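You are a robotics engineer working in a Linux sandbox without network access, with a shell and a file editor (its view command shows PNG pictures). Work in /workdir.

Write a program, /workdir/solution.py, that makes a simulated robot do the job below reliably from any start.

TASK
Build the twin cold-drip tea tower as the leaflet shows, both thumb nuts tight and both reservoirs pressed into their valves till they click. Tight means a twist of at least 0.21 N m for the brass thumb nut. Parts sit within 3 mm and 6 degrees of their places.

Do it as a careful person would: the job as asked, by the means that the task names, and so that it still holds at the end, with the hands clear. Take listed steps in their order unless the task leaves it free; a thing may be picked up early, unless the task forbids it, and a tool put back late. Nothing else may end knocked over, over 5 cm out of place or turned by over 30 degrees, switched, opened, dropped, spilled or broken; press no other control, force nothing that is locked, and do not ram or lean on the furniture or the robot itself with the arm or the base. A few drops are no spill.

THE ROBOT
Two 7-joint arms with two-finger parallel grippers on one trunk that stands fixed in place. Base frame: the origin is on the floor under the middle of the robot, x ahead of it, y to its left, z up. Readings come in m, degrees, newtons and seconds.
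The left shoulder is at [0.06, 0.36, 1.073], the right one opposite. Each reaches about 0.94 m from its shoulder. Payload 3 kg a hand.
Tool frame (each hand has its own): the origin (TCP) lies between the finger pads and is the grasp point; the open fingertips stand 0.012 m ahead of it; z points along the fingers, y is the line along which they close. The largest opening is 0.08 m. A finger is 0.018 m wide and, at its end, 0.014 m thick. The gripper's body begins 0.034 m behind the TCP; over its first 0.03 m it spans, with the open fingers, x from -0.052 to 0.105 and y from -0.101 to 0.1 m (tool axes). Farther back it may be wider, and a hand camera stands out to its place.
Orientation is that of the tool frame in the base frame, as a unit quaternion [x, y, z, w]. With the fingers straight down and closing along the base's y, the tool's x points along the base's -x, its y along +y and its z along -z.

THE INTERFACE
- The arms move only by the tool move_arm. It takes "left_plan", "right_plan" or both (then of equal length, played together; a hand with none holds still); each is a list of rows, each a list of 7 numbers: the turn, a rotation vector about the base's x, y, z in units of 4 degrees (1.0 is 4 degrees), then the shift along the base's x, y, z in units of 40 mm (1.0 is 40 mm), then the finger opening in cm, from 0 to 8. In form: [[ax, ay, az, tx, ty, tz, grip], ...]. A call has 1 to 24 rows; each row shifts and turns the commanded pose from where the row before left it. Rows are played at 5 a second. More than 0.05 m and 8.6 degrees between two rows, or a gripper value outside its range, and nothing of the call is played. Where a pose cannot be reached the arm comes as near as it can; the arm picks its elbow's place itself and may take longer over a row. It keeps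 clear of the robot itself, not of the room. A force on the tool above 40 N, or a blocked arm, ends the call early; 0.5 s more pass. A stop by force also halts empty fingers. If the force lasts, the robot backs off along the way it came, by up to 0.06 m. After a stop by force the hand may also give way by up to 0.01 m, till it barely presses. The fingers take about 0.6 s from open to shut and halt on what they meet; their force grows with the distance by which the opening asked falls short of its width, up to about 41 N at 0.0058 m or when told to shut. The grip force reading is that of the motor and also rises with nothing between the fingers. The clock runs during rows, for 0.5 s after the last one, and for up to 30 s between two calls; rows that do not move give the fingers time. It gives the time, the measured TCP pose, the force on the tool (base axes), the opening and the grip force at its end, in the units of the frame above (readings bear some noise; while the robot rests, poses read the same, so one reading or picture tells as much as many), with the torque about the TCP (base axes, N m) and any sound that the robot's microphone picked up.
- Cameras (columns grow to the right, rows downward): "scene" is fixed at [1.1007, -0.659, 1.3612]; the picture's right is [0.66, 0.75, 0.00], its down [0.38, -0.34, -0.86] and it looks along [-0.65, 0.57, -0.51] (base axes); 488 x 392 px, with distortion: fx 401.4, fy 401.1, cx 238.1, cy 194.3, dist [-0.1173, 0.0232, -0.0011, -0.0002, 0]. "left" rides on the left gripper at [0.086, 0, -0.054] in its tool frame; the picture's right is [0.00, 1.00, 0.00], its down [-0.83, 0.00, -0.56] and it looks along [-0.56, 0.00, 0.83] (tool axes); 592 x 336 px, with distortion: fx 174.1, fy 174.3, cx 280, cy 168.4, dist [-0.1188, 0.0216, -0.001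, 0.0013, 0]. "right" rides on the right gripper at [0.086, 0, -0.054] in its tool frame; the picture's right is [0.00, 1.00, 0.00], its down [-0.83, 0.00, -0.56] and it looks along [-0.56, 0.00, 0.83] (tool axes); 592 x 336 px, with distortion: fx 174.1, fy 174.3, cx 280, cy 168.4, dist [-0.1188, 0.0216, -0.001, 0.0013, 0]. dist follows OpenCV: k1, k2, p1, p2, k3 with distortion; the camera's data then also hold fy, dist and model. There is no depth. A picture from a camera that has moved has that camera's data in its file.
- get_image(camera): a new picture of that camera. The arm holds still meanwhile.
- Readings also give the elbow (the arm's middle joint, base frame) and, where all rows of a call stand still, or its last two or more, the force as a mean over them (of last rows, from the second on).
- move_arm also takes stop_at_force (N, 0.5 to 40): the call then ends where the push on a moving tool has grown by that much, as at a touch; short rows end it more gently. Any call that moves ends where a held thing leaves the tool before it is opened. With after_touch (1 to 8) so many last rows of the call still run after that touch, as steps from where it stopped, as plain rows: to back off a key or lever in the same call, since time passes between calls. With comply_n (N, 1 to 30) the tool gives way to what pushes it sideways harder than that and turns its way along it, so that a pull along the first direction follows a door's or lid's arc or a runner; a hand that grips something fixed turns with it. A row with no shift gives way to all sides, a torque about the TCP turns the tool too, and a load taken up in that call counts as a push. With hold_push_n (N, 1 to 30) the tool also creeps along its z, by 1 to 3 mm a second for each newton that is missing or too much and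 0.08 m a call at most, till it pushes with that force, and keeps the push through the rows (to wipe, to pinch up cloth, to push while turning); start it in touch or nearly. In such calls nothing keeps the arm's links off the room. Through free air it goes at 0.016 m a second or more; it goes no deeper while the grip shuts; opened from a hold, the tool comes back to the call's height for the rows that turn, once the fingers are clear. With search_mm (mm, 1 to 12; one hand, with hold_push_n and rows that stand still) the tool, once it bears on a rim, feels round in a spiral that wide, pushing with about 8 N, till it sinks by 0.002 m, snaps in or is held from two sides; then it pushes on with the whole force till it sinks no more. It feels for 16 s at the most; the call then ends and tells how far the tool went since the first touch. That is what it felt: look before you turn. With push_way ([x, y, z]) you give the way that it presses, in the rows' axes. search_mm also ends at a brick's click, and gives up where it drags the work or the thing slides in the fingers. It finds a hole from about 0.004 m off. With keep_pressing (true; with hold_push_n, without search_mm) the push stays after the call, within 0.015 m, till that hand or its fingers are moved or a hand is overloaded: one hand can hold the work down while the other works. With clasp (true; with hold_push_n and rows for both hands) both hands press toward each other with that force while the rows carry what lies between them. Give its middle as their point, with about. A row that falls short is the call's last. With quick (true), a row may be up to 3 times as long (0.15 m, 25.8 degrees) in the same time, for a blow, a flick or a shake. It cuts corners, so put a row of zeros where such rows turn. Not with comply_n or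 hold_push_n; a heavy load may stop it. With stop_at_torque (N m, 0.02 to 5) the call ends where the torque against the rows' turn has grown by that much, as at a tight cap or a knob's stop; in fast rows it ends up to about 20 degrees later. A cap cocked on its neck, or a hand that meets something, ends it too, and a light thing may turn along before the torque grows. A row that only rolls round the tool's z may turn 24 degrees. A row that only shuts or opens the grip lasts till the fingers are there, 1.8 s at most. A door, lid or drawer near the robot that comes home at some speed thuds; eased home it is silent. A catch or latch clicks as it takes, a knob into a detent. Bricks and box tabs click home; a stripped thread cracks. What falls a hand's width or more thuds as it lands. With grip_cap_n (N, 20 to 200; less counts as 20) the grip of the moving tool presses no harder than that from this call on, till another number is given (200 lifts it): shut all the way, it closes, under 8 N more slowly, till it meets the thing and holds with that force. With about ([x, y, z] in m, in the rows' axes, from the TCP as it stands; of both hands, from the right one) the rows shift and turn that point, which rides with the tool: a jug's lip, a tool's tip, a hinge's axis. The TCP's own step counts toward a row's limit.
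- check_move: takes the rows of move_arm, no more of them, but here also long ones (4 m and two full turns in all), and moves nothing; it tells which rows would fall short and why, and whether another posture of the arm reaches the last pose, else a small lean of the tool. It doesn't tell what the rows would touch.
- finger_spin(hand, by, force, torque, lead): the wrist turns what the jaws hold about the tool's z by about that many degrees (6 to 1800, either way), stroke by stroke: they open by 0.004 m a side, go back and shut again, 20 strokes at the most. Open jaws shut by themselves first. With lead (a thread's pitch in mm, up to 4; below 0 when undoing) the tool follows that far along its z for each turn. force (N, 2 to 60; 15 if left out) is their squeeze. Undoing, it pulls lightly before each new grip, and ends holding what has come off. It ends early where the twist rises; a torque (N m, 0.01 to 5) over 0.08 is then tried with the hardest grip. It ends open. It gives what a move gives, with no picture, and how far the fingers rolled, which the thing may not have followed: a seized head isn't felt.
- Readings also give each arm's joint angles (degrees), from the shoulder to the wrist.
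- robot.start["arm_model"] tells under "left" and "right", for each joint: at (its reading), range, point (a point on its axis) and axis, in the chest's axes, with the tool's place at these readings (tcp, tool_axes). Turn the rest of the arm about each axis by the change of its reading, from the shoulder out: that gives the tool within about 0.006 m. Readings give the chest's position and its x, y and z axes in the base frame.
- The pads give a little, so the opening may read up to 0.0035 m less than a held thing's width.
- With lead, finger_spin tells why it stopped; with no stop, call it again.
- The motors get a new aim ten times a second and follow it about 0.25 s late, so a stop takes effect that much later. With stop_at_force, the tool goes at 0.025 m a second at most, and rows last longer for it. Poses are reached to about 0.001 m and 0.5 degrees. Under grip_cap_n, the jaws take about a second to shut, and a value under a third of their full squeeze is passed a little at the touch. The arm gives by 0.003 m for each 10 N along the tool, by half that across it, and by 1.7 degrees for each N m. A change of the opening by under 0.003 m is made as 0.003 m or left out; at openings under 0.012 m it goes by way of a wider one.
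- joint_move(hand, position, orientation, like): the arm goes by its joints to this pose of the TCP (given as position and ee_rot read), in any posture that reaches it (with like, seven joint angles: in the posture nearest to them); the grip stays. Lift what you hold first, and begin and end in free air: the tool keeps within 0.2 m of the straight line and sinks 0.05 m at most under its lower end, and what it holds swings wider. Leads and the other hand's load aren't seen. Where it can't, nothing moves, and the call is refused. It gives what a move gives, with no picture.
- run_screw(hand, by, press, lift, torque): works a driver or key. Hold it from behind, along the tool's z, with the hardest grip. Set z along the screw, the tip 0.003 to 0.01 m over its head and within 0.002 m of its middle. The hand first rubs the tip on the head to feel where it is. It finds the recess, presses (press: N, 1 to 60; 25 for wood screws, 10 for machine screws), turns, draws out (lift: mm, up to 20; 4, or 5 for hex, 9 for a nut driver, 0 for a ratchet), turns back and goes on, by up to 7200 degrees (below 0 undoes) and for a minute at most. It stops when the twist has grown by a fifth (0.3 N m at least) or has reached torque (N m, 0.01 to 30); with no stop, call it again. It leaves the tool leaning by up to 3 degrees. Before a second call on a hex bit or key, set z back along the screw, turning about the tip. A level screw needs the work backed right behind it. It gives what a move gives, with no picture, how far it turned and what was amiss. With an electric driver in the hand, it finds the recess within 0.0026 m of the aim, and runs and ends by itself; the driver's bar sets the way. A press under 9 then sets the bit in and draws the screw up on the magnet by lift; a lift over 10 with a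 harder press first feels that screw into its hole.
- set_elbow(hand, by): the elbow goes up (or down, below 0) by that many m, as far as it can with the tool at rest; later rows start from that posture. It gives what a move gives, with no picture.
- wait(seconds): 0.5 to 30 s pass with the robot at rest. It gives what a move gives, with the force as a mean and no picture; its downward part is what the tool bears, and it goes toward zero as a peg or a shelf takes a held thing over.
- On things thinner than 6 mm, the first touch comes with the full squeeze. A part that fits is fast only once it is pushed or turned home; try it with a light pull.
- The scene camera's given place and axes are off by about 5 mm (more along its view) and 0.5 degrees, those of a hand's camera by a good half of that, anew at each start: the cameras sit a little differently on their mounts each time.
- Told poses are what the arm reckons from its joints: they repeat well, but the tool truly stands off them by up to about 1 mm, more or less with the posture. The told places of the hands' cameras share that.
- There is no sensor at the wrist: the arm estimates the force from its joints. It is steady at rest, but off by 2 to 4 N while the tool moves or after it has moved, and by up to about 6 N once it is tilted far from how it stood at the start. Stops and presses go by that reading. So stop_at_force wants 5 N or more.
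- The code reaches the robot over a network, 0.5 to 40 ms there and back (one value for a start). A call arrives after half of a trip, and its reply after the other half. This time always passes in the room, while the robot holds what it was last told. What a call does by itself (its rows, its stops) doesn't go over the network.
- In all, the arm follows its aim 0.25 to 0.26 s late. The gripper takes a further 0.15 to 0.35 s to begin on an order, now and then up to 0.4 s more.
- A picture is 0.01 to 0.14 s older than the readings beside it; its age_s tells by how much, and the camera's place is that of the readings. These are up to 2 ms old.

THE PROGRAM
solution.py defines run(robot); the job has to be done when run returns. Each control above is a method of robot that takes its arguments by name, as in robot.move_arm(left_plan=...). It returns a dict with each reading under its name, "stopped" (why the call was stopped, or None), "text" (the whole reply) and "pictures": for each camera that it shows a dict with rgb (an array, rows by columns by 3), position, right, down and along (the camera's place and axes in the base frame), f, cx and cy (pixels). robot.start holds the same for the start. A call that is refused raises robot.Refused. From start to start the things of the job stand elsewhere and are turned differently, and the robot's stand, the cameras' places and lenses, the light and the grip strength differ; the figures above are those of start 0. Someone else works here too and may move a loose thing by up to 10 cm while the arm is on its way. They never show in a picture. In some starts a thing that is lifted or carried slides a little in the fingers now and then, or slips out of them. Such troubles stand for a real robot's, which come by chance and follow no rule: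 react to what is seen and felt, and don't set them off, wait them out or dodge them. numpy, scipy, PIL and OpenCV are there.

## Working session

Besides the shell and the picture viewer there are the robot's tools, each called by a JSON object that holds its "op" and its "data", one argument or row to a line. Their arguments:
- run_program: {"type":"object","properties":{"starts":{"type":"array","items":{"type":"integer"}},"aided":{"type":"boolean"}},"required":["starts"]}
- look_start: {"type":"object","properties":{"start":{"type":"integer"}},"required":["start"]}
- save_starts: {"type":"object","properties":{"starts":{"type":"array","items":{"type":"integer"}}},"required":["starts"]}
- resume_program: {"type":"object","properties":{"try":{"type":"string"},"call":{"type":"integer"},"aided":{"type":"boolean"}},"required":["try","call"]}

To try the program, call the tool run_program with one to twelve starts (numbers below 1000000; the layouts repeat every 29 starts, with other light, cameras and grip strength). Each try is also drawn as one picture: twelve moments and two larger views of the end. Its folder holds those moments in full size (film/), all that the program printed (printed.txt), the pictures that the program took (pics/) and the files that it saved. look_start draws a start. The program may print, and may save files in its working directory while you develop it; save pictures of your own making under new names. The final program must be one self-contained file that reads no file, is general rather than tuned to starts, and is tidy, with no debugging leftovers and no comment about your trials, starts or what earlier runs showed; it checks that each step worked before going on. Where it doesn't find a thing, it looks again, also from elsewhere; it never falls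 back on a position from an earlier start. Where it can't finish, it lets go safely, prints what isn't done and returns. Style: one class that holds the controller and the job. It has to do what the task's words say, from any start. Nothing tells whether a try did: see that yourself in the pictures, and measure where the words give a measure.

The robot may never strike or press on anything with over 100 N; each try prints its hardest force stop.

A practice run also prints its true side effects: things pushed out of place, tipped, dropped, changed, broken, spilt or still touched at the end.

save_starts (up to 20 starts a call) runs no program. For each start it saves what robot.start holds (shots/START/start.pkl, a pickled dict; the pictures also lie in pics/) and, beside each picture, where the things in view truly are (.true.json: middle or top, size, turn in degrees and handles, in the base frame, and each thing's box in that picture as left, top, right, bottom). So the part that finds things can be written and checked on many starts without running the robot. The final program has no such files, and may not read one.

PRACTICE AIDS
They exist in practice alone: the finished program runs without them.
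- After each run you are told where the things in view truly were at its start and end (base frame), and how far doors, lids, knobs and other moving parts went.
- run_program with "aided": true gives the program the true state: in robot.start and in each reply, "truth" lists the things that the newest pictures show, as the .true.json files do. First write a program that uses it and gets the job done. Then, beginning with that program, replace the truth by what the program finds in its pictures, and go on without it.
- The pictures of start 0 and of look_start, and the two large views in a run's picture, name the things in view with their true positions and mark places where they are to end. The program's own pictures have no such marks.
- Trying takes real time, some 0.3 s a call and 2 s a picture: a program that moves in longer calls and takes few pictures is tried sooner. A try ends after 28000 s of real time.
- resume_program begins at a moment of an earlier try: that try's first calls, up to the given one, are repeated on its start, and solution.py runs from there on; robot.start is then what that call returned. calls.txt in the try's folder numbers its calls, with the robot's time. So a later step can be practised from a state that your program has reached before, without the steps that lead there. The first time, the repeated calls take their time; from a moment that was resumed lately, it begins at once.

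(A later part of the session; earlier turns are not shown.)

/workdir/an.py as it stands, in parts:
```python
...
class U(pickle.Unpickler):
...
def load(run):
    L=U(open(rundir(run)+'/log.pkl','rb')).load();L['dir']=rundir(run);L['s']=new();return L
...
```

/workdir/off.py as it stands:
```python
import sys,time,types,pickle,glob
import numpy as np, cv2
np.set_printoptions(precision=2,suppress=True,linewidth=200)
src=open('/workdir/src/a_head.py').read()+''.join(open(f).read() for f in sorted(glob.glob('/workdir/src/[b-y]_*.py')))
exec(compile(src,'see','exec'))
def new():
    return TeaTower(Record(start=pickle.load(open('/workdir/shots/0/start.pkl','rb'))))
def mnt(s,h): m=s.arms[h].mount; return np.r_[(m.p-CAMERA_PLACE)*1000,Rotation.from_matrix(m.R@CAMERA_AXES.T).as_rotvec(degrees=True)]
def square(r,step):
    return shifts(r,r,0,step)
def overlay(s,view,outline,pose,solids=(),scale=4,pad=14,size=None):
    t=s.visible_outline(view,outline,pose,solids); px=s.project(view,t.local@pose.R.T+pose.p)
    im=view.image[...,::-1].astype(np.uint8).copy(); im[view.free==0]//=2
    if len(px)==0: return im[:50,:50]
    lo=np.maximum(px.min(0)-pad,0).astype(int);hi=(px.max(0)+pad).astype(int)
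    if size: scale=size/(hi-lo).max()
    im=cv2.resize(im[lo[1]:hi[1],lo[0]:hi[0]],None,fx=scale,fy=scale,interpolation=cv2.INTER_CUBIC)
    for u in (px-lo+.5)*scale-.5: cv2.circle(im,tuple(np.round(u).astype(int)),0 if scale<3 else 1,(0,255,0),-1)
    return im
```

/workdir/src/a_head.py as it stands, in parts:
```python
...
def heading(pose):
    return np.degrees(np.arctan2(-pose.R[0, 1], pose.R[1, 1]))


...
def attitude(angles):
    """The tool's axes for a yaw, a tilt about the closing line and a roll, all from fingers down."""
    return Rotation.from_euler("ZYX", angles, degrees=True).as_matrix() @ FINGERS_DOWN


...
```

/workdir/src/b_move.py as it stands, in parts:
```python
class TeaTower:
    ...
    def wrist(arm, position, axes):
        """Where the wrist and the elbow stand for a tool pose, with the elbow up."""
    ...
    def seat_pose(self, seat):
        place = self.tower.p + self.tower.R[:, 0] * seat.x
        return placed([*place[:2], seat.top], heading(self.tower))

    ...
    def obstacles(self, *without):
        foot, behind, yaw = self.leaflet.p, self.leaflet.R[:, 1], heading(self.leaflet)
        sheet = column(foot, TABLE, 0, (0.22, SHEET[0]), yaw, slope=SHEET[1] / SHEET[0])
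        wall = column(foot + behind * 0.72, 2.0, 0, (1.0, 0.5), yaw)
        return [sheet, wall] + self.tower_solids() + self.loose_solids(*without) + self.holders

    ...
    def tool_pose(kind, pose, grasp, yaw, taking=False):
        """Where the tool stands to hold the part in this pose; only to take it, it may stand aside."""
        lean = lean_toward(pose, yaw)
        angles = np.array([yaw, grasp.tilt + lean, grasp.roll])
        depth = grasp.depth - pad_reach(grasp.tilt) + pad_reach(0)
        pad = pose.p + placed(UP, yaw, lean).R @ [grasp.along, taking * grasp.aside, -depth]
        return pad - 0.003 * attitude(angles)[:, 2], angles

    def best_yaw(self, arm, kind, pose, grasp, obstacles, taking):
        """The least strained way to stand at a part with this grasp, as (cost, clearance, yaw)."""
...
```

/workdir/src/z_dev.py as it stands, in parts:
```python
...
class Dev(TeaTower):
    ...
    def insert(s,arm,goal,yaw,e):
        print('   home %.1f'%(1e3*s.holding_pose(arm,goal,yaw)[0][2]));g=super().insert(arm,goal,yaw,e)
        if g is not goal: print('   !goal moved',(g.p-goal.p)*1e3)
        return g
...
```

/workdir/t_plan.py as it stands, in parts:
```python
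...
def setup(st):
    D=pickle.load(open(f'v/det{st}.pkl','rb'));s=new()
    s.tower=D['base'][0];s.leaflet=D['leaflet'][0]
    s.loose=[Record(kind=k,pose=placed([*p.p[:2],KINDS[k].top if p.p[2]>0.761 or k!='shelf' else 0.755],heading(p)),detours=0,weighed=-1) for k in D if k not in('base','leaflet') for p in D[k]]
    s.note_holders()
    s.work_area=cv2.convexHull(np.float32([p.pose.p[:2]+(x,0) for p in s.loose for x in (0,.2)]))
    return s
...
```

View /tmp/a.png

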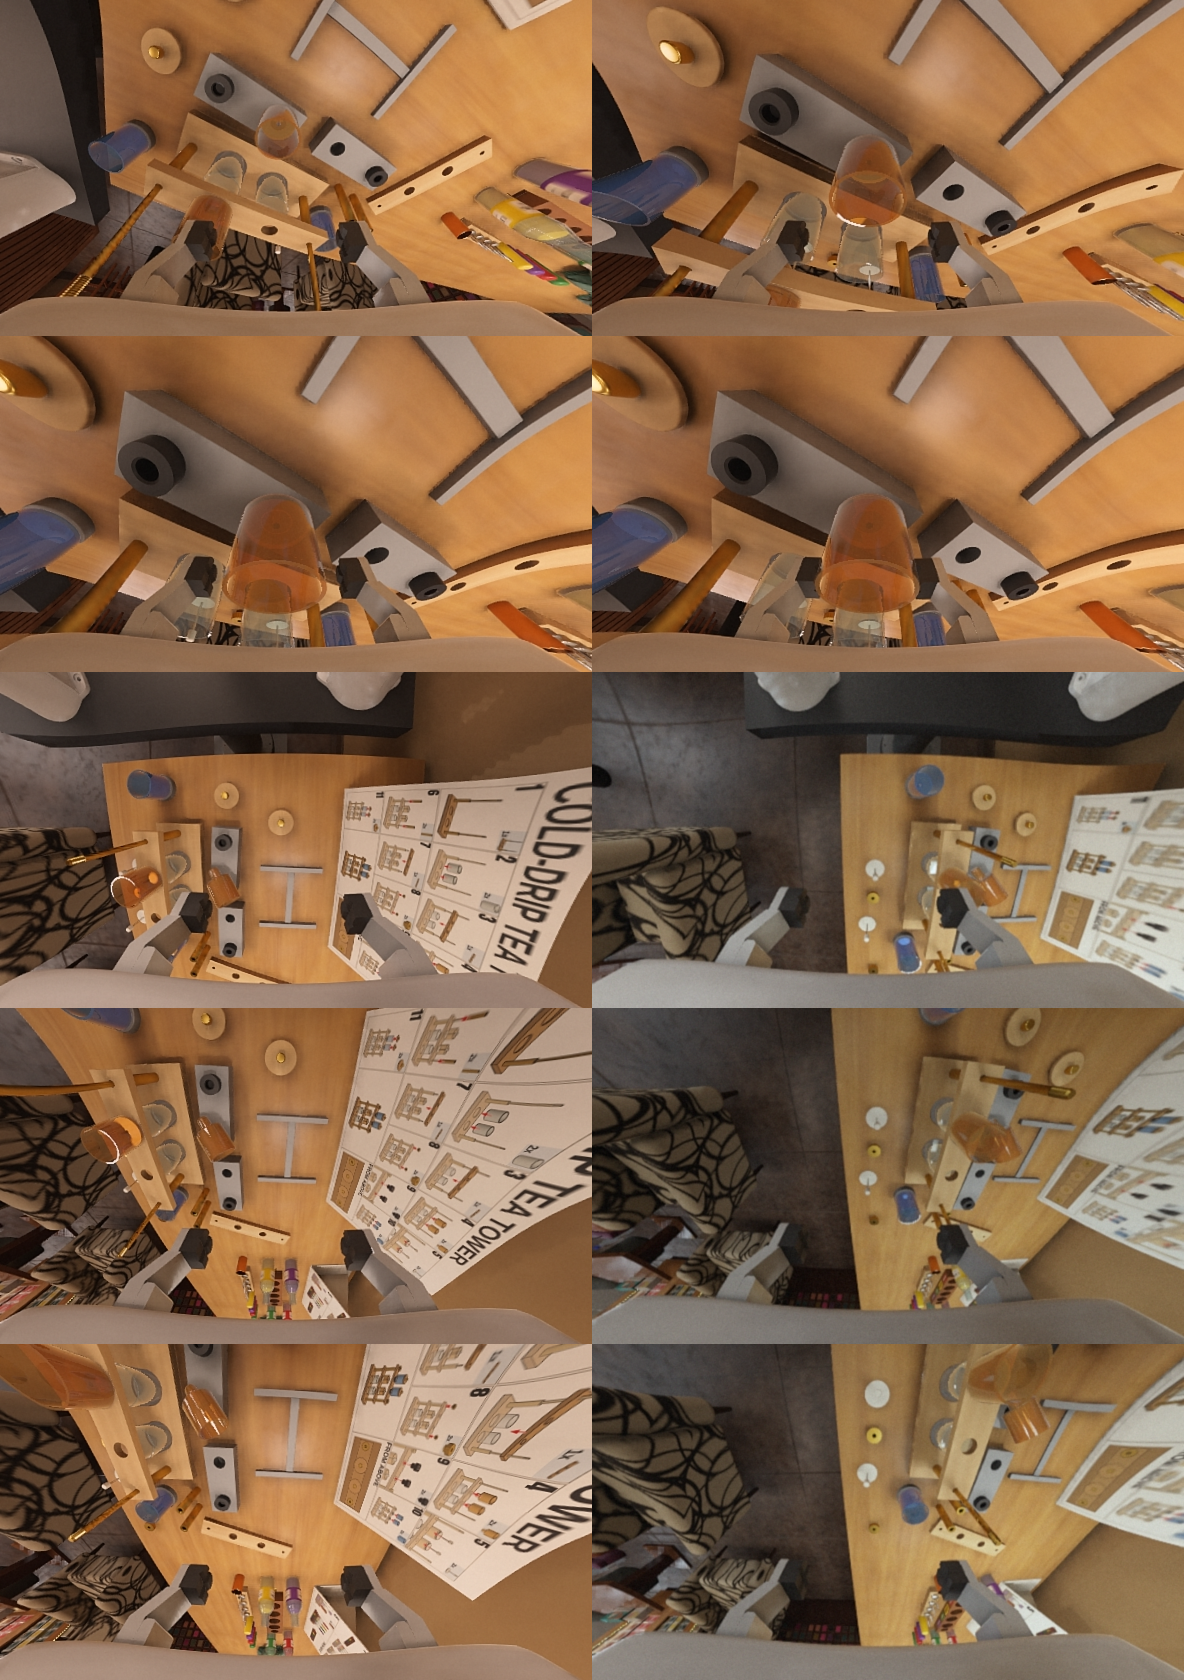

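```bash
cd /workdir; export OMP_NUM_THREADS=1; grep -H 'passed its limit\|hardest press' runs/*/printed.txt | cut -c1-260; cat > /tmp/s1.py <<'EOF'
import sys;sys.path.insert(0,'/workdir')
from an import *
for d in sorted(glob.glob('/workdir/runs/*/log.pkl')):
    try: L=U(open(d,'rb')).load();C=L['calls']
    except Exception as e: continue
    for i,c in enumerate(C):
        if len(c)==4 and c[3].get('stopped') and 'left the tool' in c[3]['stopped']:
            h='left' if 'left_plan' in c[2] else 'right'
            print(d.split('/')[3],c[0],h,c[3]['stopped'][:22],'z',[round(x[3][h+'_position'][2]*1e3) for x in C[i-2:i+2]],'w',[round(x[3][h+'_grip_width']*1e3,1) for x in C[i-1:i+3]],'gf',[x[3][h+'_grasp_force'] for x in C[i-1:i+3]],[x[3].get('heard') for x in C[i:i+7]])
EOF
python /tmp/s1.py; python - <<'EOF'
from an import *
L=load('029_start65')
for c in L['calls']:
    if c[0] in (243,272,274): print(c[0],c[2],{k:v for k,v in c[3].items() if not k.startswith(('right','chest'))})
EOF
```

```text
runs/021_start32/printed.txt:   #487 move_arm: the left forearm leant on something, up to 34 N | hardest press of base, trunk or arm so far: 33 N | stops so far: 1
runs/021_start32/printed.txt:   #488 move_arm: the left forearm leant on something, up to 75 N | hardest press of base, trunk or arm so far: 73 N | stops so far: 2 | stopped in row 2 (left hand): the arm was blocked (forearm on something outside); the commande
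runs/021_start32/printed.txt:   #489 move_arm: hardest press of base, trunk or arm so far: 73 N | stops so far: 2
runs/021_start32/printed.txt:   #490 move_arm: hardest press of base, trunk or arm so far: 73 N | stops so far: 2
runs/021_start32/printed.txt:   #493 move_arm: hardest press of base, trunk or arm so far: 73 N | stops so far: 2
runs/021_start32/printed.txt:   #496 move_arm: hardest press of base, trunk or arm so far: 73 N | stops so far: 2
runs/021_start32/printed.txt:   #499 move_arm: hardest press of base, trunk or arm so far: 73 N | stops so far: 2
runs/021_start32/printed.txt:   #502 move_arm: hardest press of base, trunk or arm so far: 73 N | stops so far: 2
runs/021_start32/printed.txt:   #505 move_arm: hardest press of base, trunk or arm so far: 73 N | stops so far: 2
runs/021_start32/printed.txt:   #506 move_arm: hardest press of base, trunk or arm so far: 73 N | stops so far: 2
runs/021_start32/printed.txt:   #507 move_arm: hardest press of base, trunk or arm so far: 73 N | stops so far: 2
runs/021_start32/printed.txt:   #509 move_arm: hardest press of base, trunk or arm so far: 73 N | stops so far: 2
runs/021_start32/printed.txt:   #511 move_arm: hardest press of base, trunk or arm so far: 73 N | stops so far: 2
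runs/021_start32/printed.txt:   #512 move_arm: hardest press of base, trunk or arm so far: 73 N | stops so far: 2
runs/021_start32/printed.txt:   #514 move_arm: hardest press of base, trunk or arm so far: 73 N | stops so far: 2
runs/021_start32/printed.txt:   #516 move_arm: hardest press of base, trunk or arm so far: 73 N | stops so far: 2
runs/021_start32/printed.txt:   #517 move_arm: hardest press of base, trunk or arm so far: 73 N | stops so far: 2
runs/021_start32/printed.txt:   #518 move_arm: hardest press of base, trunk or arm so far: 73 N | stops so far: 2
runs/021_start32/printed.txt:   #520 move_arm: hardest press of base, trunk or arm so far: 73 N | stops so far: 2
runs/021_start32/printed.txt:   #522 move_arm: hardest press of base, trunk or arm so far: 73 N | stops so far: 2
runs/021_start32/printed.txt:   #524 move_arm: hardest press of base, trunk or arm so far: 73 N | stops so far: 2
runs/021_start32/printed.txt:   #526 move_arm: hardest press of base, trunk or arm so far: 73 N | stops so far: 2
runs/021_start32/printed.txt:   #527 move_arm: hardest press of base, trunk or arm so far: 73 N | stops so far: 2
runs/021_start32/printed.txt:   #529 move_arm: hardest press of base, trunk or arm so far: 73 N | stops so far: 2
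runs/021_start32/printed.txt:   #531 move_arm: hardest press of base, trunk or arm so far: 73 N | stops so far: 2
runs/021_start32/printed.txt:   #532 move_arm: hardest press of base, trunk or arm so far: 73 N | stops so far: 2
runs/021_start32/printed.txt:   #533 move_arm: hardest press of base, trunk or arm so far: 73 N | stops so far: 2
runs/021_start32/printed.txt:   #534 move_arm: hardest press of base, trunk or arm so far: 73 N | stops so far: 2 | stopped in row 6 (left hand): the force on the tool changed by as much as was asked; the commanded pose now lies on the row's line, as far along
runs/021_start32/printed.txt:   #535 move_arm: the left tool went since the first touch: [0.0016, 0.0009, -0.0001] | hardest press of base, trunk or arm so far: 73 N | stops so far: 2
runs/021_start32/printed.txt:   #537 move_arm: hardest press of base, trunk or arm so far: 73 N | stops so far: 2
runs/021_start32/printed.txt:   #538 move_arm: hardest press of base, trunk or arm so far: 73 N | stops so far: 2 | stopped in row 4 (left hand): the force on the tool changed by as much as was asked; the commanded pose now lies on the row's line, as far along
runs/021_start32/printed.txt:   #539 move_arm: the left tool went since the first touch: [0.0009, -0.0085, -0.0272] | hardest press of base, trunk or arm so far: 73 N | stops so far: 2 | stopped in row 2 (left hand): it sank and bears again, or is held from tw
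runs/021_start32/printed.txt:   #541 move_arm: hardest press of base, trunk or arm so far: 73 N | stops so far: 2
runs/021_start32/printed.txt:   #542 move_arm: hardest press of base, trunk or arm so far: 73 N | stops so far: 2
runs/021_start32/printed.txt:   #543 move_arm: hardest press of base, trunk or arm so far: 73 N | stops so far: 2
runs/021_start32/printed.txt:   #544 move_arm: hardest press of base, trunk or arm so far: 73 N | stops so far: 2
runs/021_start32/printed.txt:   #545 move_arm: hardest press of base, trunk or arm so far: 73 N | stops so far: 2
runs/021_start32/printed.txt:   #546 move_arm: hardest press of base, trunk or arm so far: 73 N | stops so far: 2
runs/021_start32/printed.txt:   #547 move_arm: hardest press of base, trunk or arm so far: 73 N | stops so far: 2
runs/021_start32/printed.txt:   #549 move_arm: hardest press of base, trunk or arm so far: 73 N | stops so far: 2
runs/021_start32/printed.txt:   #550 move_arm: hardest press of base, trunk or arm so far: 73 N | stops so far: 2 | stopped in row 6 (left hand): the force on the tool changed by as much as was asked; the commanded pose now lies on the row's line, as far along
runs/021_start32/printed.txt:   #551 move_arm: the left tool went since the first touch: [0.0001, 0.0024, -0.0005] | hardest press of base, trunk or arm so far: 73 N | stops so far: 2
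runs/021_start32/printed.txt:   #553 move_arm: hardest press of base, trunk or arm so far: 73 N | stops so far: 2
runs/021_start32/printed.txt:   #554 move_arm: hardest press of base, trunk or arm so far: 73 N | stops so far: 2 | stopped in row 4 (left hand): the force on the tool changed by as much as was asked; the commanded pose now lies on the row's line, as far along
runs/021_start32/printed.txt:   #555 move_arm: hardest press of base, trunk or arm so far: 73 N | stops so far: 2
runs/021_start32/printed.txt:   #556 move_arm: hardest press of base, trunk or arm so far: 73 N | stops so far: 2
runs/021_start32/printed.txt:   #557 move_arm: hardest press of base, trunk or arm so far: 73 N | stops so far: 2
runs/021_start32/printed.txt:   #558 move_arm: hardest press of base, trunk or arm so far: 73 N | stops so far: 2
runs/021_start32/printed.txt:   #559 move_arm: the left forearm leant on something, up to 38 N | hardest press of base, trunk or arm so far: 73 N | stops so far: 3 | stopped in row 9 (left hand): the arm was blocked (forearm on something outside); the commande
runs/021_start32/printed.txt:   #560 move_arm: the left forearm leant on something, up to 46 N | hardest press of base, trunk or arm so far: 73 N | stops so far: 4 | stopped in row 1 (left hand): the arm was blocked (forearm on something outside); the commande
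runs/021_start32/printed.txt:   #561 move_arm: hardest press of base, trunk or arm so far: 73 N | stops so far: 4
runs/021_start32/printed.txt:   #562 move_arm: hardest press of base, trunk or arm so far: 73 N | stops so far: 4
runs/021_start32/printed.txt:   #563 move_arm: hardest press of base, trunk or arm so far: 73 N | stops so far: 4
runs/021_start32/printed.txt:   #566 move_arm: hardest press of base, trunk or arm so far: 73 N | stops so far: 4
runs/021_start32/printed.txt:   #569 move_arm: hardest press of base, trunk or arm so far: 73 N | stops so far: 4
runs/021_start32/printed.txt:   #572 move_arm: hardest press of base, trunk or arm so far: 73 N | stops so far: 4
runs/021_start32/printed.txt:   #575 move_arm: hardest press of base, trunk or arm so far: 73 N | stops so far: 4
runs/021_start32/printed.txt:   #578 move_arm: hardest press of base, trunk or arm so far: 73 N | stops so far: 4
runs/021_start32/printed.txt:   #579 move_arm: hardest press of base, trunk or arm so far: 73 N | stops so far: 4
runs/021_start32/printed.txt:   #580 move_arm: hardest press of base, trunk or arm so far: 73 N | stops so far: 4
runs/021_start32/printed.txt:   #582 move_arm: hardest press of base, trunk or arm so far: 73 N | stops so far: 4
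runs/021_start32/printed.txt:   #584 move_arm: hardest press of base, trunk or arm so far: 73 N | stops so far: 4
runs/021_start32/printed.txt:   #585 move_arm: hardest press of base, trunk or arm so far: 73 N | stops so far: 4 | stopped in row 7 (left hand): the force on the tool changed by as much as was asked; the commanded pose now lies on the row's line, as far along
runs/021_start32/printed.txt:   #587 move_arm: hardest press of base, trunk or arm so far: 73 N | stops so far: 4
runs/021_start32/printed.txt:   #588 move_arm: hardest press of base, trunk or arm so far: 73 N | stops so far: 4
runs/021_start32/printed.txt:   #589 move_arm: hardest press of base, trunk or arm so far: 73 N | stops so far: 4
runs/021_start32/printed.txt:   #590 move_arm: hardest press of base, trunk or arm so far: 73 N | stops so far: 4
runs/021_start32/printed.txt:   #591 move_arm: hardest press of base, trunk or arm so far: 73 N | stops so far: 4
runs/021_start32/printed.txt:   #594 move_arm: hardest press of base, trunk or arm so far: 73 N | stops so far: 4
runs/021_start32/printed.txt:   #597 move_arm: hardest press of base, trunk or arm so far: 73 N | stops so far: 4
runs/021_start32/printed.txt:   #600 move_arm: hardest press of base, trunk or arm so far: 73 N | stops so far: 4
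runs/021_start32/printed.txt:   #603 move_arm: hardest press of base, trunk or arm so far: 73 N | stops so far: 4
runs/021_start32/printed.txt:   #606 move_arm: hardest press of base, trunk or arm so far: 73 N | stops so far: 4
runs/021_start32/printed.txt:   #607 move_arm: hardest press of base, trunk or arm so far: 73 N | stops so far: 4
runs/021_start32/printed.txt:   #608 move_arm: hardest press of base, trunk or arm so far: 73 N | stops so far: 4
runs/021_start32/printed.txt:   #610 move_arm: hardest press of base, trunk or arm so far: 73 N | stops so far: 4
runs/021_start32/printed.txt:   #612 move_arm: hardest press of base, trunk or arm so far: 73 N | stops so far: 4
runs/021_start32/printed.txt:   #613 move_arm: hardest press of base, trunk or arm so far: 73 N | stops so far: 4
runs/021_start32/printed.txt:   #615 move_arm: hardest press of base, trunk or arm so far: 73 N | stops so far: 4
runs/021_start32/printed.txt:   #617 move_arm: hardest press of base, trunk or arm so far: 73 N | stops so far: 4
runs/021_start32/printed.txt:   #618 move_arm: hardest press of base, trunk or arm so far: 73 N | stops so far: 4
runs/021_start32/printed.txt:   #619 move_arm: hardest press of base, trunk or arm so far: 73 N | stops so far: 4
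runs/021_start32/printed.txt:   #620 move_arm: hardest press of base, trunk or arm so far: 73 N | stops so far: 4
runs/021_start32/printed.txt:   #622 move_arm: hardest press of base, trunk or arm so far: 73 N | stops so far: 4
runs/021_start32/printed.txt:   #623 move_arm: hardest press of base, trunk or arm so far: 73 N | stops so far: 4
runs/021_start32/printed.txt:   #624 move_arm: hardest press of base, trunk or arm so far: 73 N | stops so far: 4
runs/021_start32/printed.txt:   #626 move_arm: hardest press of base, trunk or arm so far: 73 N | stops so far: 4
runs/021_start32/printed.txt:   #627 move_arm: hardest press of base, trunk or arm so far: 73 N | stops so far: 4
runs/021_start32/printed.txt:   #628 move_arm: hardest press of base, trunk or arm so far: 73 N | stops so far: 4
runs/021_start32/printed.txt:   #630 move_arm: hardest press of base, trunk or arm so far: 73 N | stops so far: 4
runs/021_start32/printed.txt:   #631 move_arm: hardest press of base, trunk or arm so far: 73 N | stops so far: 4
runs/021_start32/printed.txt:   #632 move_arm: hardest press of base, trunk or arm so far: 73 N | stops so far: 4
runs/021_start32/printed.txt:   #634 move_arm: hardest press of base, trunk or arm so far: 73 N | stops so far: 4
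runs/021_start32/printed.txt:   #635 move_arm: hardest press of base, trunk or arm so far: 73 N | stops so far: 4
runs/021_start32/printed.txt:   #636 move_arm: hardest press of base, trunk or arm so far: 73 N | stops so far: 4
runs/021_start32/printed.txt:   #638 move_arm: hardest press of base, trunk or arm so far: 73 N | stops so far: 4
runs/021_start32/printed.txt:   #640 move_arm: hardest press of base, trunk or arm so far: 73 N | stops so far: 4
runs/021_start32/printed.txt:   #641 move_arm: hardest press of base, trunk or arm so far: 73 N | stops so far: 4
runs/021_start32/printed.txt:   #642 move_arm: hardest press of base, trunk or arm so far: 73 N | stops so far: 4
runs/021_start32/printed.txt:   #643 move_arm: hardest press of base, trunk or arm so far: 73 N | stops so far: 4 | stopped in row 10 (left hand): the force on the tool changed by as much as was asked; the commanded pose now lies on the row's line, as far alon
runs/021_start32/printed.txt:   #644 move_arm: hardest press of base, trunk or arm so far: 73 N | stops so far: 4
runs/021_start32/printed.txt:   #645 move_arm: hardest press of base, trunk or arm so far: 73 N | stops so far: 4
runs/021_start32/printed.txt:   #646 move_arm: hardest press of base, trunk or arm so far: 73 N | stops so far: 4
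runs/021_start32/printed.txt:   #648 move_arm: hardest press of base, trunk or arm so far: 73 N | stops so far: 4
runs/021_start32/printed.txt:   #649 move_arm: hardest press of base, trunk or arm so far: 73 N | stops so far: 4
runs/021_start32/printed.txt:   #650 move_arm: hardest press of base, trunk or arm so far: 73 N | stops so far: 4
runs/021_start36/printed.txt:   #221 move_arm: the left forearm leant on something, up to 114 N | hardest press of base, trunk or arm so far: 54 N | stops so far: 1 | stopped in row 7 (left hand): the arm was blocked (forearm on something outside); the command
runs/021_start36/printed.txt:   #222 move_arm: the left forearm leant on something, up to 50 N | hardest press of base, trunk or arm so far: 54 N | stops so far: 2 | stopped in row 1 (left hand): the arm was blocked (forearm on something outside); the commande
runs/021_start36/printed.txt:   #223 move_arm: hardest press of base, trunk or arm so far: 54 N | stops so far: 2
runs/021_start36/printed.txt:   #224 move_arm: the left forearm leant on something, up to 93 N | hardest press of base, trunk or arm so far: 54 N | stops so far: 3 | stopped in row 2 (left hand): the arm was blocked (forearm on something outside); the commande
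runs/021_start36/printed.txt:   #225 move_arm: the left forearm leant on something, up to 80 N | hardest press of base, trunk or arm so far: 54 N | stops so far: 4 | stopped in row 2 (left hand): the arm was blocked (forearm on something outside); the commande
runs/021_start39/printed.txt:   #384 move_arm: the left forearm leant on something, up to 58 N | hardest press of base, trunk or arm so far: 53 N | stops so far: 5 | stopped in row 2 (left hand): the arm was blocked (forearm on something outside); the commande
runs/022_start34/printed.txt:   #77 move_arm: stopped in row 8 (right hand): the force on the tool passed its limit at 40 N (the readings are from after the stop); the commanded pose is now the measured one
runs/022_start34/printed.txt:Setback: a move ended early (stopped in row 8 (right hand): the force on the tool passed its limit at 40 N (the readings are from after the stop); the commanded pose is now the measured one).
runs/022_start34/printed.txt:   #124 move_arm: stopped in row 9 (right hand): the force on the tool passed its limit at 40 N (the readings are from after the stop); the commanded pose is now the measured one
runs/022_start34/printed.txt:Setback: a move ended early (stopped in row 9 (right hand): the force on the tool passed its limit at 40 N (the readings are from after the stop); the commanded pose is now the measured one).
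runs/029_start65/printed.txt:   #272 move_arm: stopped in row 1 (left hand): the force on the tool passed its limit at 40 N (the readings are from after the stop); the commanded pose is now the measured one
021_start32 156 left stopped in row 5 (left z [828, 863, 1035, 1065] w [52.7, 0.0, 0.0, 0.0] gf [33.9, 24.5, 24.6, 24.7] [None, None, None, None, None, None, None]
021_start36 97 right stopped in row 4 (righ z [802, 838, 955, 986] w [55.0, 32.7, 0.0, 0.0] gf [27.9, 0.2, 19.4, 20.1] [None, None, None, None, None, None, None]
022_start33 74 right stopped in row 4 (righ z [827, 843, 976, 1006] w [55.4, 0.0, 0.0, 0.0] gf [31.8, 22.6, 22.6, 23.0] [None, None, None, None, None, None, None]
022_start33 182 left stopped in row 5 (left z [828, 842, 993, 1024] w [54.0, 0.0, 0.0, 0.0] gf [32.0, 24.2, 23.6, 23.9] [None, None, None, None, None, None, None]
022_start33 286 left stopped in row 1 (left z [825, 861, 870, 900] w [52.9, 0.0, 0.0, 0.0] gf [0.1, 25.1, 24.9, 25.3] [None, None, None, None, None, None, None]
022_start34 262 left stopped in row 7 (left z [825, 825, 852, 882] w [52.6, 42.8, 0.0, 0.0] gf [38.5, 0.0, 30.9, 30.3] [None, None, None, None, None, None, None]
024_start41 294 right stopped in row 4 (righ z [835, 835, 852, 1036] w [17.0, 0.0, 0.0, 0.0] gf [30.2, 23.4, 23.7, 23.4] [None, None, None, None, None, None, None]
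027_start76 105 left stopped in row 4 (left z [769, 805, 913, 1039] w [54.8, 0.0, 0.0, 0.0] gf [33.9, 0.1, 25.7, 25.5] [None, None, None, None, None, None, None]
027_start76 377 left stopped in row 7 (left z [757, 757, 788, 1039] w [17.5, 0.0, 0.0, 0.0] gf [34.0, 22.8, 23.1, 24.0] [None, None, None, None, None, None, None]
029_start65 274 left stopped in row 2 (left z [825, 826, 832, 1038] w [53.6, 53.6, 53.6, 53.6] gf [33.0, 32.6, 32.8, 33.4] [None, None, None, None, None, None, 'thud']
029_start78 159 left stopped in row 3 (left z [825, 860, 973, 1037] w [52.2, 14.5, 0.0, 0.0] gf [25.9, 0.0, 20.6, 21.1] [None, None, None, None, None, None, None]
029_start78 568 left stopped in row 8 (left z [792, 792, 825, 1038] w [33.1, 0.0, 0.0, 0.0] gf [25.9, 20.3, 20.2, 20.6] [None, None, None, None, None, None, None]
243 {'left_plan': [[0.0, 0.0, 0.0, 0.0, 0.0, 0.0, 0.0], [0.0, 0.0, 0.0, 0.0, 0.0, 0.0, 0.0], [0.0, 0.0, 0.0, 0.0, 0.0, 0.0, 0.0]]} {'stopped': None, 't': 361.9, 'left_position': [0.615, 0.0654, 0.826], 'left_ee_rot': [0.441, 0.897, 0.0, 0.0], 'left_wrist_force': [-0.9, 2.2, 0.6], 'left_mean force': [-0.72, 2.2, 0.71], 'left_moment': [-0.14, -0.17, 0.2], 'left_grip_width': 0.0524, 'left_grasp_force': 32.8, 'left_joint angles': [22.0, 33.8, 6.2, 109.4, -5.8, 37.1, -20.7], 'left_elbow': [0.2831, 0.2601, 1.2899], "left joints allow a turn about the tool's z of": [220.0, -170.0]}
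272 {'left_plan': [[0.0, 0.0, 0.0, 0.0, 0.0, 0.0, 0.0], [0.0, 0.0, 0.0, 0.0, 0.0, 0.0, 0.0], [0.0, 0.0, 0.0, 0.0, 0.0, 0.0, 0.0]]} {'stopped': 'stopped in row 1 (left hand): the force on the tool passed its limit at 40 N (the readings are from after the stop); the commanded pose is now the measured one', 't': 399.1, 'left_position': [0.5132, 0.0574, 0.8258], 'left_ee_rot': [0.514, 0.858, -0.002, -0.002], 'left_wrist_force': [-0.6, 1.7, -0.6], 'left_mean force': [-1.2, 1.71, 0.63], 'left_moment': [-0.2, -0.13, 0.15], 'left_grip_width': 0.0536, 'left_grasp_force': 33.0, 'left_joint angles': [23.8, 23.7, 9.3, 127.9, -7.3, 29.1, -23.1], 'left_elbow': [0.2391, 0.266, 1.33], "left joints allow a turn about the tool's z of": [220.0, -190.0], 'stops so far': '1, the hardest at 40 N', 'stopped in row 1 (left hand)': 'the force on the tool passed its limit at 40 N (the readings are from after the stop); the commanded pose is now the measured one'}
274 {'left_plan': [[0.0, 0.0, 0.0, 0.0, 0.0, 0.1093750000000001, 0.0], [0.0, 0.0, 0.0, 0.0, 0.0, 0.1093750000000001, 0.0], [0.0, 0.0, 0.0, 0.0, 0.0, 0.1093750000000001, 0.0], [0.0, 0.0, 0.0, 0.0, 0.0, 0.1093750000000001, 0.0], [0.0, 0.0, 0.0, 0.0, 0.0, 0.1093750000000001, 0.0], [0.0, 0.0, 0.0, 0.0, 0.0, 0.1093750000000001, 0.0], [0.0, 0.0, 0.0, 0.0, 0.0, 0.1093750000000001, 0.0], [0.0, 0.0, 0.0, 0.0, 0.0, 0.1093750000000001, 0.0]], 'stop_at_force': 15} {'stopped': 'stopped in row 2 (left hand): the held thing left the tool; the commanded pose is now the measured one', 't': 399.7, 'left_position': [0.5135, 0.0575, 0.8322], 'left_ee_rot': [0.514, 0.858, -0.002, -0.002], 'left_wrist_force': [-1.2, 1.8, -2.3], 'left_moment': [-0.11, -0.31, 0.05], 'left_grip_width': 0.0536, 'left_grasp_force': 32.6, 'left_joint angles': [23.6, 22.9, 9.6, 128.0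, -7.0, 29.9, -23.4], 'left_elbow': [0.2361, 0.268, 1.3329], "left joints allow a turn about the tool's z of": [220.0, -190.0], 'stops so far': '1, the hardest at 40 N', 'stopped in row 2 (left hand)': 'the held thing left the tool; the commanded pose is now the measured one'}
```

```bash
cd /workdir; export OMP_NUM_THREADS=1; cp -r src src_v7; cat ed.py off.py t_plan.py; ls shots | sort -n | tr '\n' ' '; python - <<'EOF'
import json,glob
for n in range(0,90):
    fs=glob.glob(f'/workdir/shots/{n}/pics/*.true.json')
    S={}
    for f in fs:
        J=json.load(open(f));J=J if isinstance(J,list) else J.get('things',J)
        for t in J:
            if t['name']=='tower shelf': S[tuple(t['centre'])]=t.get('turn',t.get('yaw'))
    if any(k[2]<0.755 for k in S): print(n,S)
EOF
```

```text
A,B,C,D,Z=('/workdir/src/'+n for n in('a_head.py','b_move.py','c_see.py','d_job.py','z_dev.py'))
def sub(f,a,b):
    s=open(f).read();assert s.count(a)==1,(f,a[:70],s.count(a));open(f,'w').write(s.replace(a,b))
def between(f,a,b,new):
    s=open(f).read();i=s.index(a);j=s.index(b,i+1) if b else len(s);open(f,'w').write(s[:i]+new+s[j:])
import sys,time,types,pickle,glob
import numpy as np, cv2
np.set_printoptions(precision=2,suppress=True,linewidth=200)
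src=open('/workdir/src/a_head.py').read()+''.join(open(f).read() for f in sorted(glob.glob('/workdir/src/[b-y]_*.py')))
exec(compile(src,'see','exec'))
def new():
    return TeaTower(Record(start=pickle.load(open('/workdir/shots/0/start.pkl','rb'))))
def mnt(s,h): m=s.arms[h].mount; return np.r_[(m.p-CAMERA_PLACE)*1000,Rotation.from_matrix(m.R@CAMERA_AXES.T).as_rotvec(degrees=True)]
def square(r,step):
    return shifts(r,r,0,step)
def overlay(s,view,outline,pose,solids=(),scale=4,pad=14,size=None):
    t=s.visible_outline(view,outline,pose,solids); px=s.project(view,t.local@pose.R.T+pose.p)
    im=view.image[...,::-1].astype(np.uint8).copy(); im[view.free==0]//=2
    if len(px)==0: return im[:50,:50]
    lo=np.maximum(px.min(0)-pad,0).astype(int);hi=(px.max(0)+pad).astype(int)
    if size: scale=size/(hi-lo).max()
    im=cv2.resize(im[lo[1]:hi[1],lo[0]:hi[0]],None,fx=scale,fy=scale,interpolation=cv2.INTER_CUBIC)
    for u in (px-lo+.5)*scale-.5: cv2.circle(im,tuple(np.round(u).astype(int)),0 if scale<3 else 1,(0,255,0),-1)
    return im
from off import *
def setup(st):
    D=pickle.load(open(f'v/det{st}.pkl','rb'));s=new()
    s.tower=D['base'][0];s.leaflet=D['leaflet'][0]
    s.loose=[Record(kind=k,pose=placed([*p.p[:2],KINDS[k].top if p.p[2]>0.761 or k!='shelf' else 0.755],heading(p)),detours=0,weighed=-1) for k in D if k not in('base','leaflet') for p in D[k]]
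    s.note_holders()
    s.work_area=cv2.convexHull(np.float32([p.pose.p[:2]+(x,0) for p in s.loose for x in (0,.2)]))
    return s
def why(s,P,goal):
    k=P.part.kind;ob=s.obstacles(P.part);out=[]
    for i in (0,1):
        pos,ang=s.tool_pose(k,[P.part.pose,goal][i],P.grasp,[P.take_yaw,P.put_yaw][i],i==0)
        import off;rec=[];d0=off.distances
        def d(*a):
            r=d0(*a);rec.append((a,r));return r
        off.distances=d;g=s.strain(P.arm,pos,ang,[P.grasp.opening,KINDS[k].width+.01][i],ob,[])[1];off.distances=d0
        (pts,cols),r=rec[0];rad=np.r_[s.hand_spheres(P.arm,.05)[:,3],[.058]*15];r=r-rad[:,None];a,b=np.unravel_index(r.argmin(),r.shape)
        out.append((g,' <%s %s yaw%.0f pt%s ob%d%s>'%('TP'[i],(P.part.pose.p[:2]*1000).round(),ang[0],((pts[a]-pos)@attitude(ang)*1000).round(),b,(np.array(cols[b])[[0,1,6,7]]*1000).round())))
    return min(out)[1]
def rehearse(s):
    line='';ok=True
    while not all(x.filled for x in s.seats):
        step=min(x.step for x in s.seats if not x.filled);seats=[x for x in s.seats if x.step==step and not x.filled]
        try: P=s.next_plan(seats)
        except Setback as e:
            ok=False;P=s.plan([p for p in s.loose if p.kind==seats[0].kind],[s.seat_pose(x) for x in seats]);line+=' FAIL'
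            if P.cost==np.inf: return line+' %s NONE'%seats[0].kind
        g=P.grasp;k=P.part.kind
        if P.spot is not None:
            line+=' [@%d %s:%s,t%d,g%.0f %s->%s]'%(step,k[:4],P.arm.hand[0],g.tilt,P.gap*1e3,(P.part.pose.p[:2]*1e3).round(),(P.spot.p[:2]*1e3).round());P.part.pose=P.spot;P.part.detours+=1;pass;continue
        if P.gap<0.002: line+=why(s,P,s.seat_pose(seats[P.goal]))
        if P.gap<0.003 or abs(g.tilt)>32 or k=='shelf' or (k=='nut' and g.tilt):
            line+=' %s:%s,t%d%s%s,g%.0f'%(k[:4],P.arm.hand[0],g.tilt,',a%.0f,s%.0f,r%d'%(g.along*1e3,g.aside*1e3,g.roll) if k=='shelf' else '',' shallow'*(g.depth!=KINDS[k].depth),P.gap*1000)
        seats[P.goal].filled=True;s.loose=[p for p in s.loose if p is not P.part]
        for a in s.arms.values(): a.parked=a is not P.arm
    return line
if __name__=='__main__':
  for st in map(int,sys.argv[1:]):
    t0=time.time();print(st,rehearse(setup(st)),'T%.0f'%(time.time()-t0),flush=True)
0 1 2 3 4 5 6 7 8 9 10 11 12 13 14 15 16 17 18 19 20 21 22 23 24 25 26 27 28 7 {(0.848, 0.095, 0.747): -113.0, (0.576, 0.253, 0.759): -3.0}
15 {(0.853, 0.098, 0.747): 100.0, (0.59, 0.238, 0.759): -2.0}
```

```bash
cd /workdir; export OMP_NUM_THREADS=1; cat > /tmp/f1.py <<'EOF'
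import sys;sys.path.insert(0,'/workdir')
from t_plan import *
for st in (7,15):
    s=setup(st)
    far=max((p for p in s.loose if p.kind=='shelf'),key=lambda p:p.pose.p[0])
    for x in s.seats: x.filled=x.step<5
    s.loose=[p for p in s.loose if p.kind in('nut','valve','reservoir','lid') or p is far]
    goal=s.seat_pose([x for x in s.seats if x.step==5][0]);ob=np.float32(s.obstacles(far));R=[]
    for arm in s.arms.values():
      for tilt in range(-45,46,5):
        for along in np.arange(-0.075,0.08,0.01):
          for roll in (0,-4,4,-6,6,-8,8):
            g=Record(tilt=tilt,along=along,aside=0,roll=roll,depth=0.003,opening=0.064)
            t=s.best_yaw(arm,'shelf',far.pose,g,ob,True)
            if t[1]>0:
                p=s.best_yaw(arm,'shelf',goal,g,ob,False)
                w=s.wrist(arm,*(lambda a,b:(a,attitude(b)))(*s.tool_pose('shelf',far.pose,g,t[2],True)))
                R.append((abs(along)*150+abs(roll)*1.5+abs(tilt)*0.3,arm.hand,tilt,round(along*1e3),roll,'take gap %.1f yaw %.0f stretch %.3f skew %.2f'%(t[1]*1e3,t[2],w.stretch,w.forearm@w.left),'put gap %.1f yaw %.0f'%(p[1]*1e3,p[2])))
    print(st,far.pose.p,heading(far.pose),len(R))
    for r in sorted(R)[:8]: print('  ',r[1:])
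    print(' puttable')
    for r in [r for r in sorted(R) if 'put gap -' not in r[-1]][:8]: print('  ',r[1:])
EOF
python /tmp/f1.py
```

```text
7 [0.85 0.1  0.76] 66.9424577038541 0
 puttable
15 [0.85 0.1  0.76] -80.28260121746487 363
   ('left', 20, 45, 0, 'take gap 22.3 yaw 100 stretch 0.712 skew 0.07', 'put gap 5.9 yaw -5')
   ('left', 15, 55, 0, 'take gap 27.0 yaw 100 stretch 0.713 skew 0.05', 'put gap 10.5 yaw -5')
   ('left', 25, 35, 0, 'take gap 17.3 yaw 100 stretch 0.711 skew 0.10', 'put gap 6.2 yaw -5')
   ('left', 30, 25, 0, 'take gap 12.0 yaw 100 stretch 0.711 skew 0.12', 'put gap 10.8 yaw -5')
   ('left', 35, 15, 0, 'take gap 6.5 yaw 100 stretch 0.712 skew 0.14', 'put gap 6.5 yaw -5')
   ('left', 40, 5, 0, 'take gap 0.8 yaw 100 stretch 0.713 skew 0.15', 'put gap 0.8 yaw -5')
   ('left', -20, -45, 0, 'take gap 18.5 yaw -80 stretch 0.712 skew 0.07', 'put gap 18.5 yaw -185')
   ('left', -15, -55, 0, 'take gap 29.7 yaw -80 stretch 0.713 skew 0.05', 'put gap 26.6 yaw -5')
 puttable
   ('left', 20, 45, 0, 'take gap 22.3 yaw 100 stretch 0.712 skew 0.07', 'put gap 5.9 yaw -5')
   ('left', 15, 55, 0, 'take gap 27.0 yaw 100 stretch 0.713 skew 0.05', 'put gap 10.5 yaw -5')
   ('left', 25, 35, 0, 'take gap 17.3 yaw 100 stretch 0.711 skew 0.10', 'put gap 6.2 yaw -5')
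   ('left', 30, 25, 0, 'take gap 12.0 yaw 100 stretch 0.711 skew 0.12', 'put gap 10.8 yaw -5')
   ('left', 35, 15, 0, 'take gap 6.5 yaw 100 stretch 0.712 skew 0.14', 'put gap 6.5 yaw -5')
   ('left', 40, 5, 0, 'take gap 0.8 yaw 100 stretch 0.713 skew 0.15', 'put gap 0.8 yaw -5')
   ('left', -20, -45, 0, 'take gap 18.5 yaw -80 stretch 0.712 skew 0.07', 'put gap 18.5 yaw -185')
   ('left', -15, -55, 0, 'take gap 29.7 yaw -80 stretch 0.713 skew 0.05', 'put gap 26.6 yaw -5')
```

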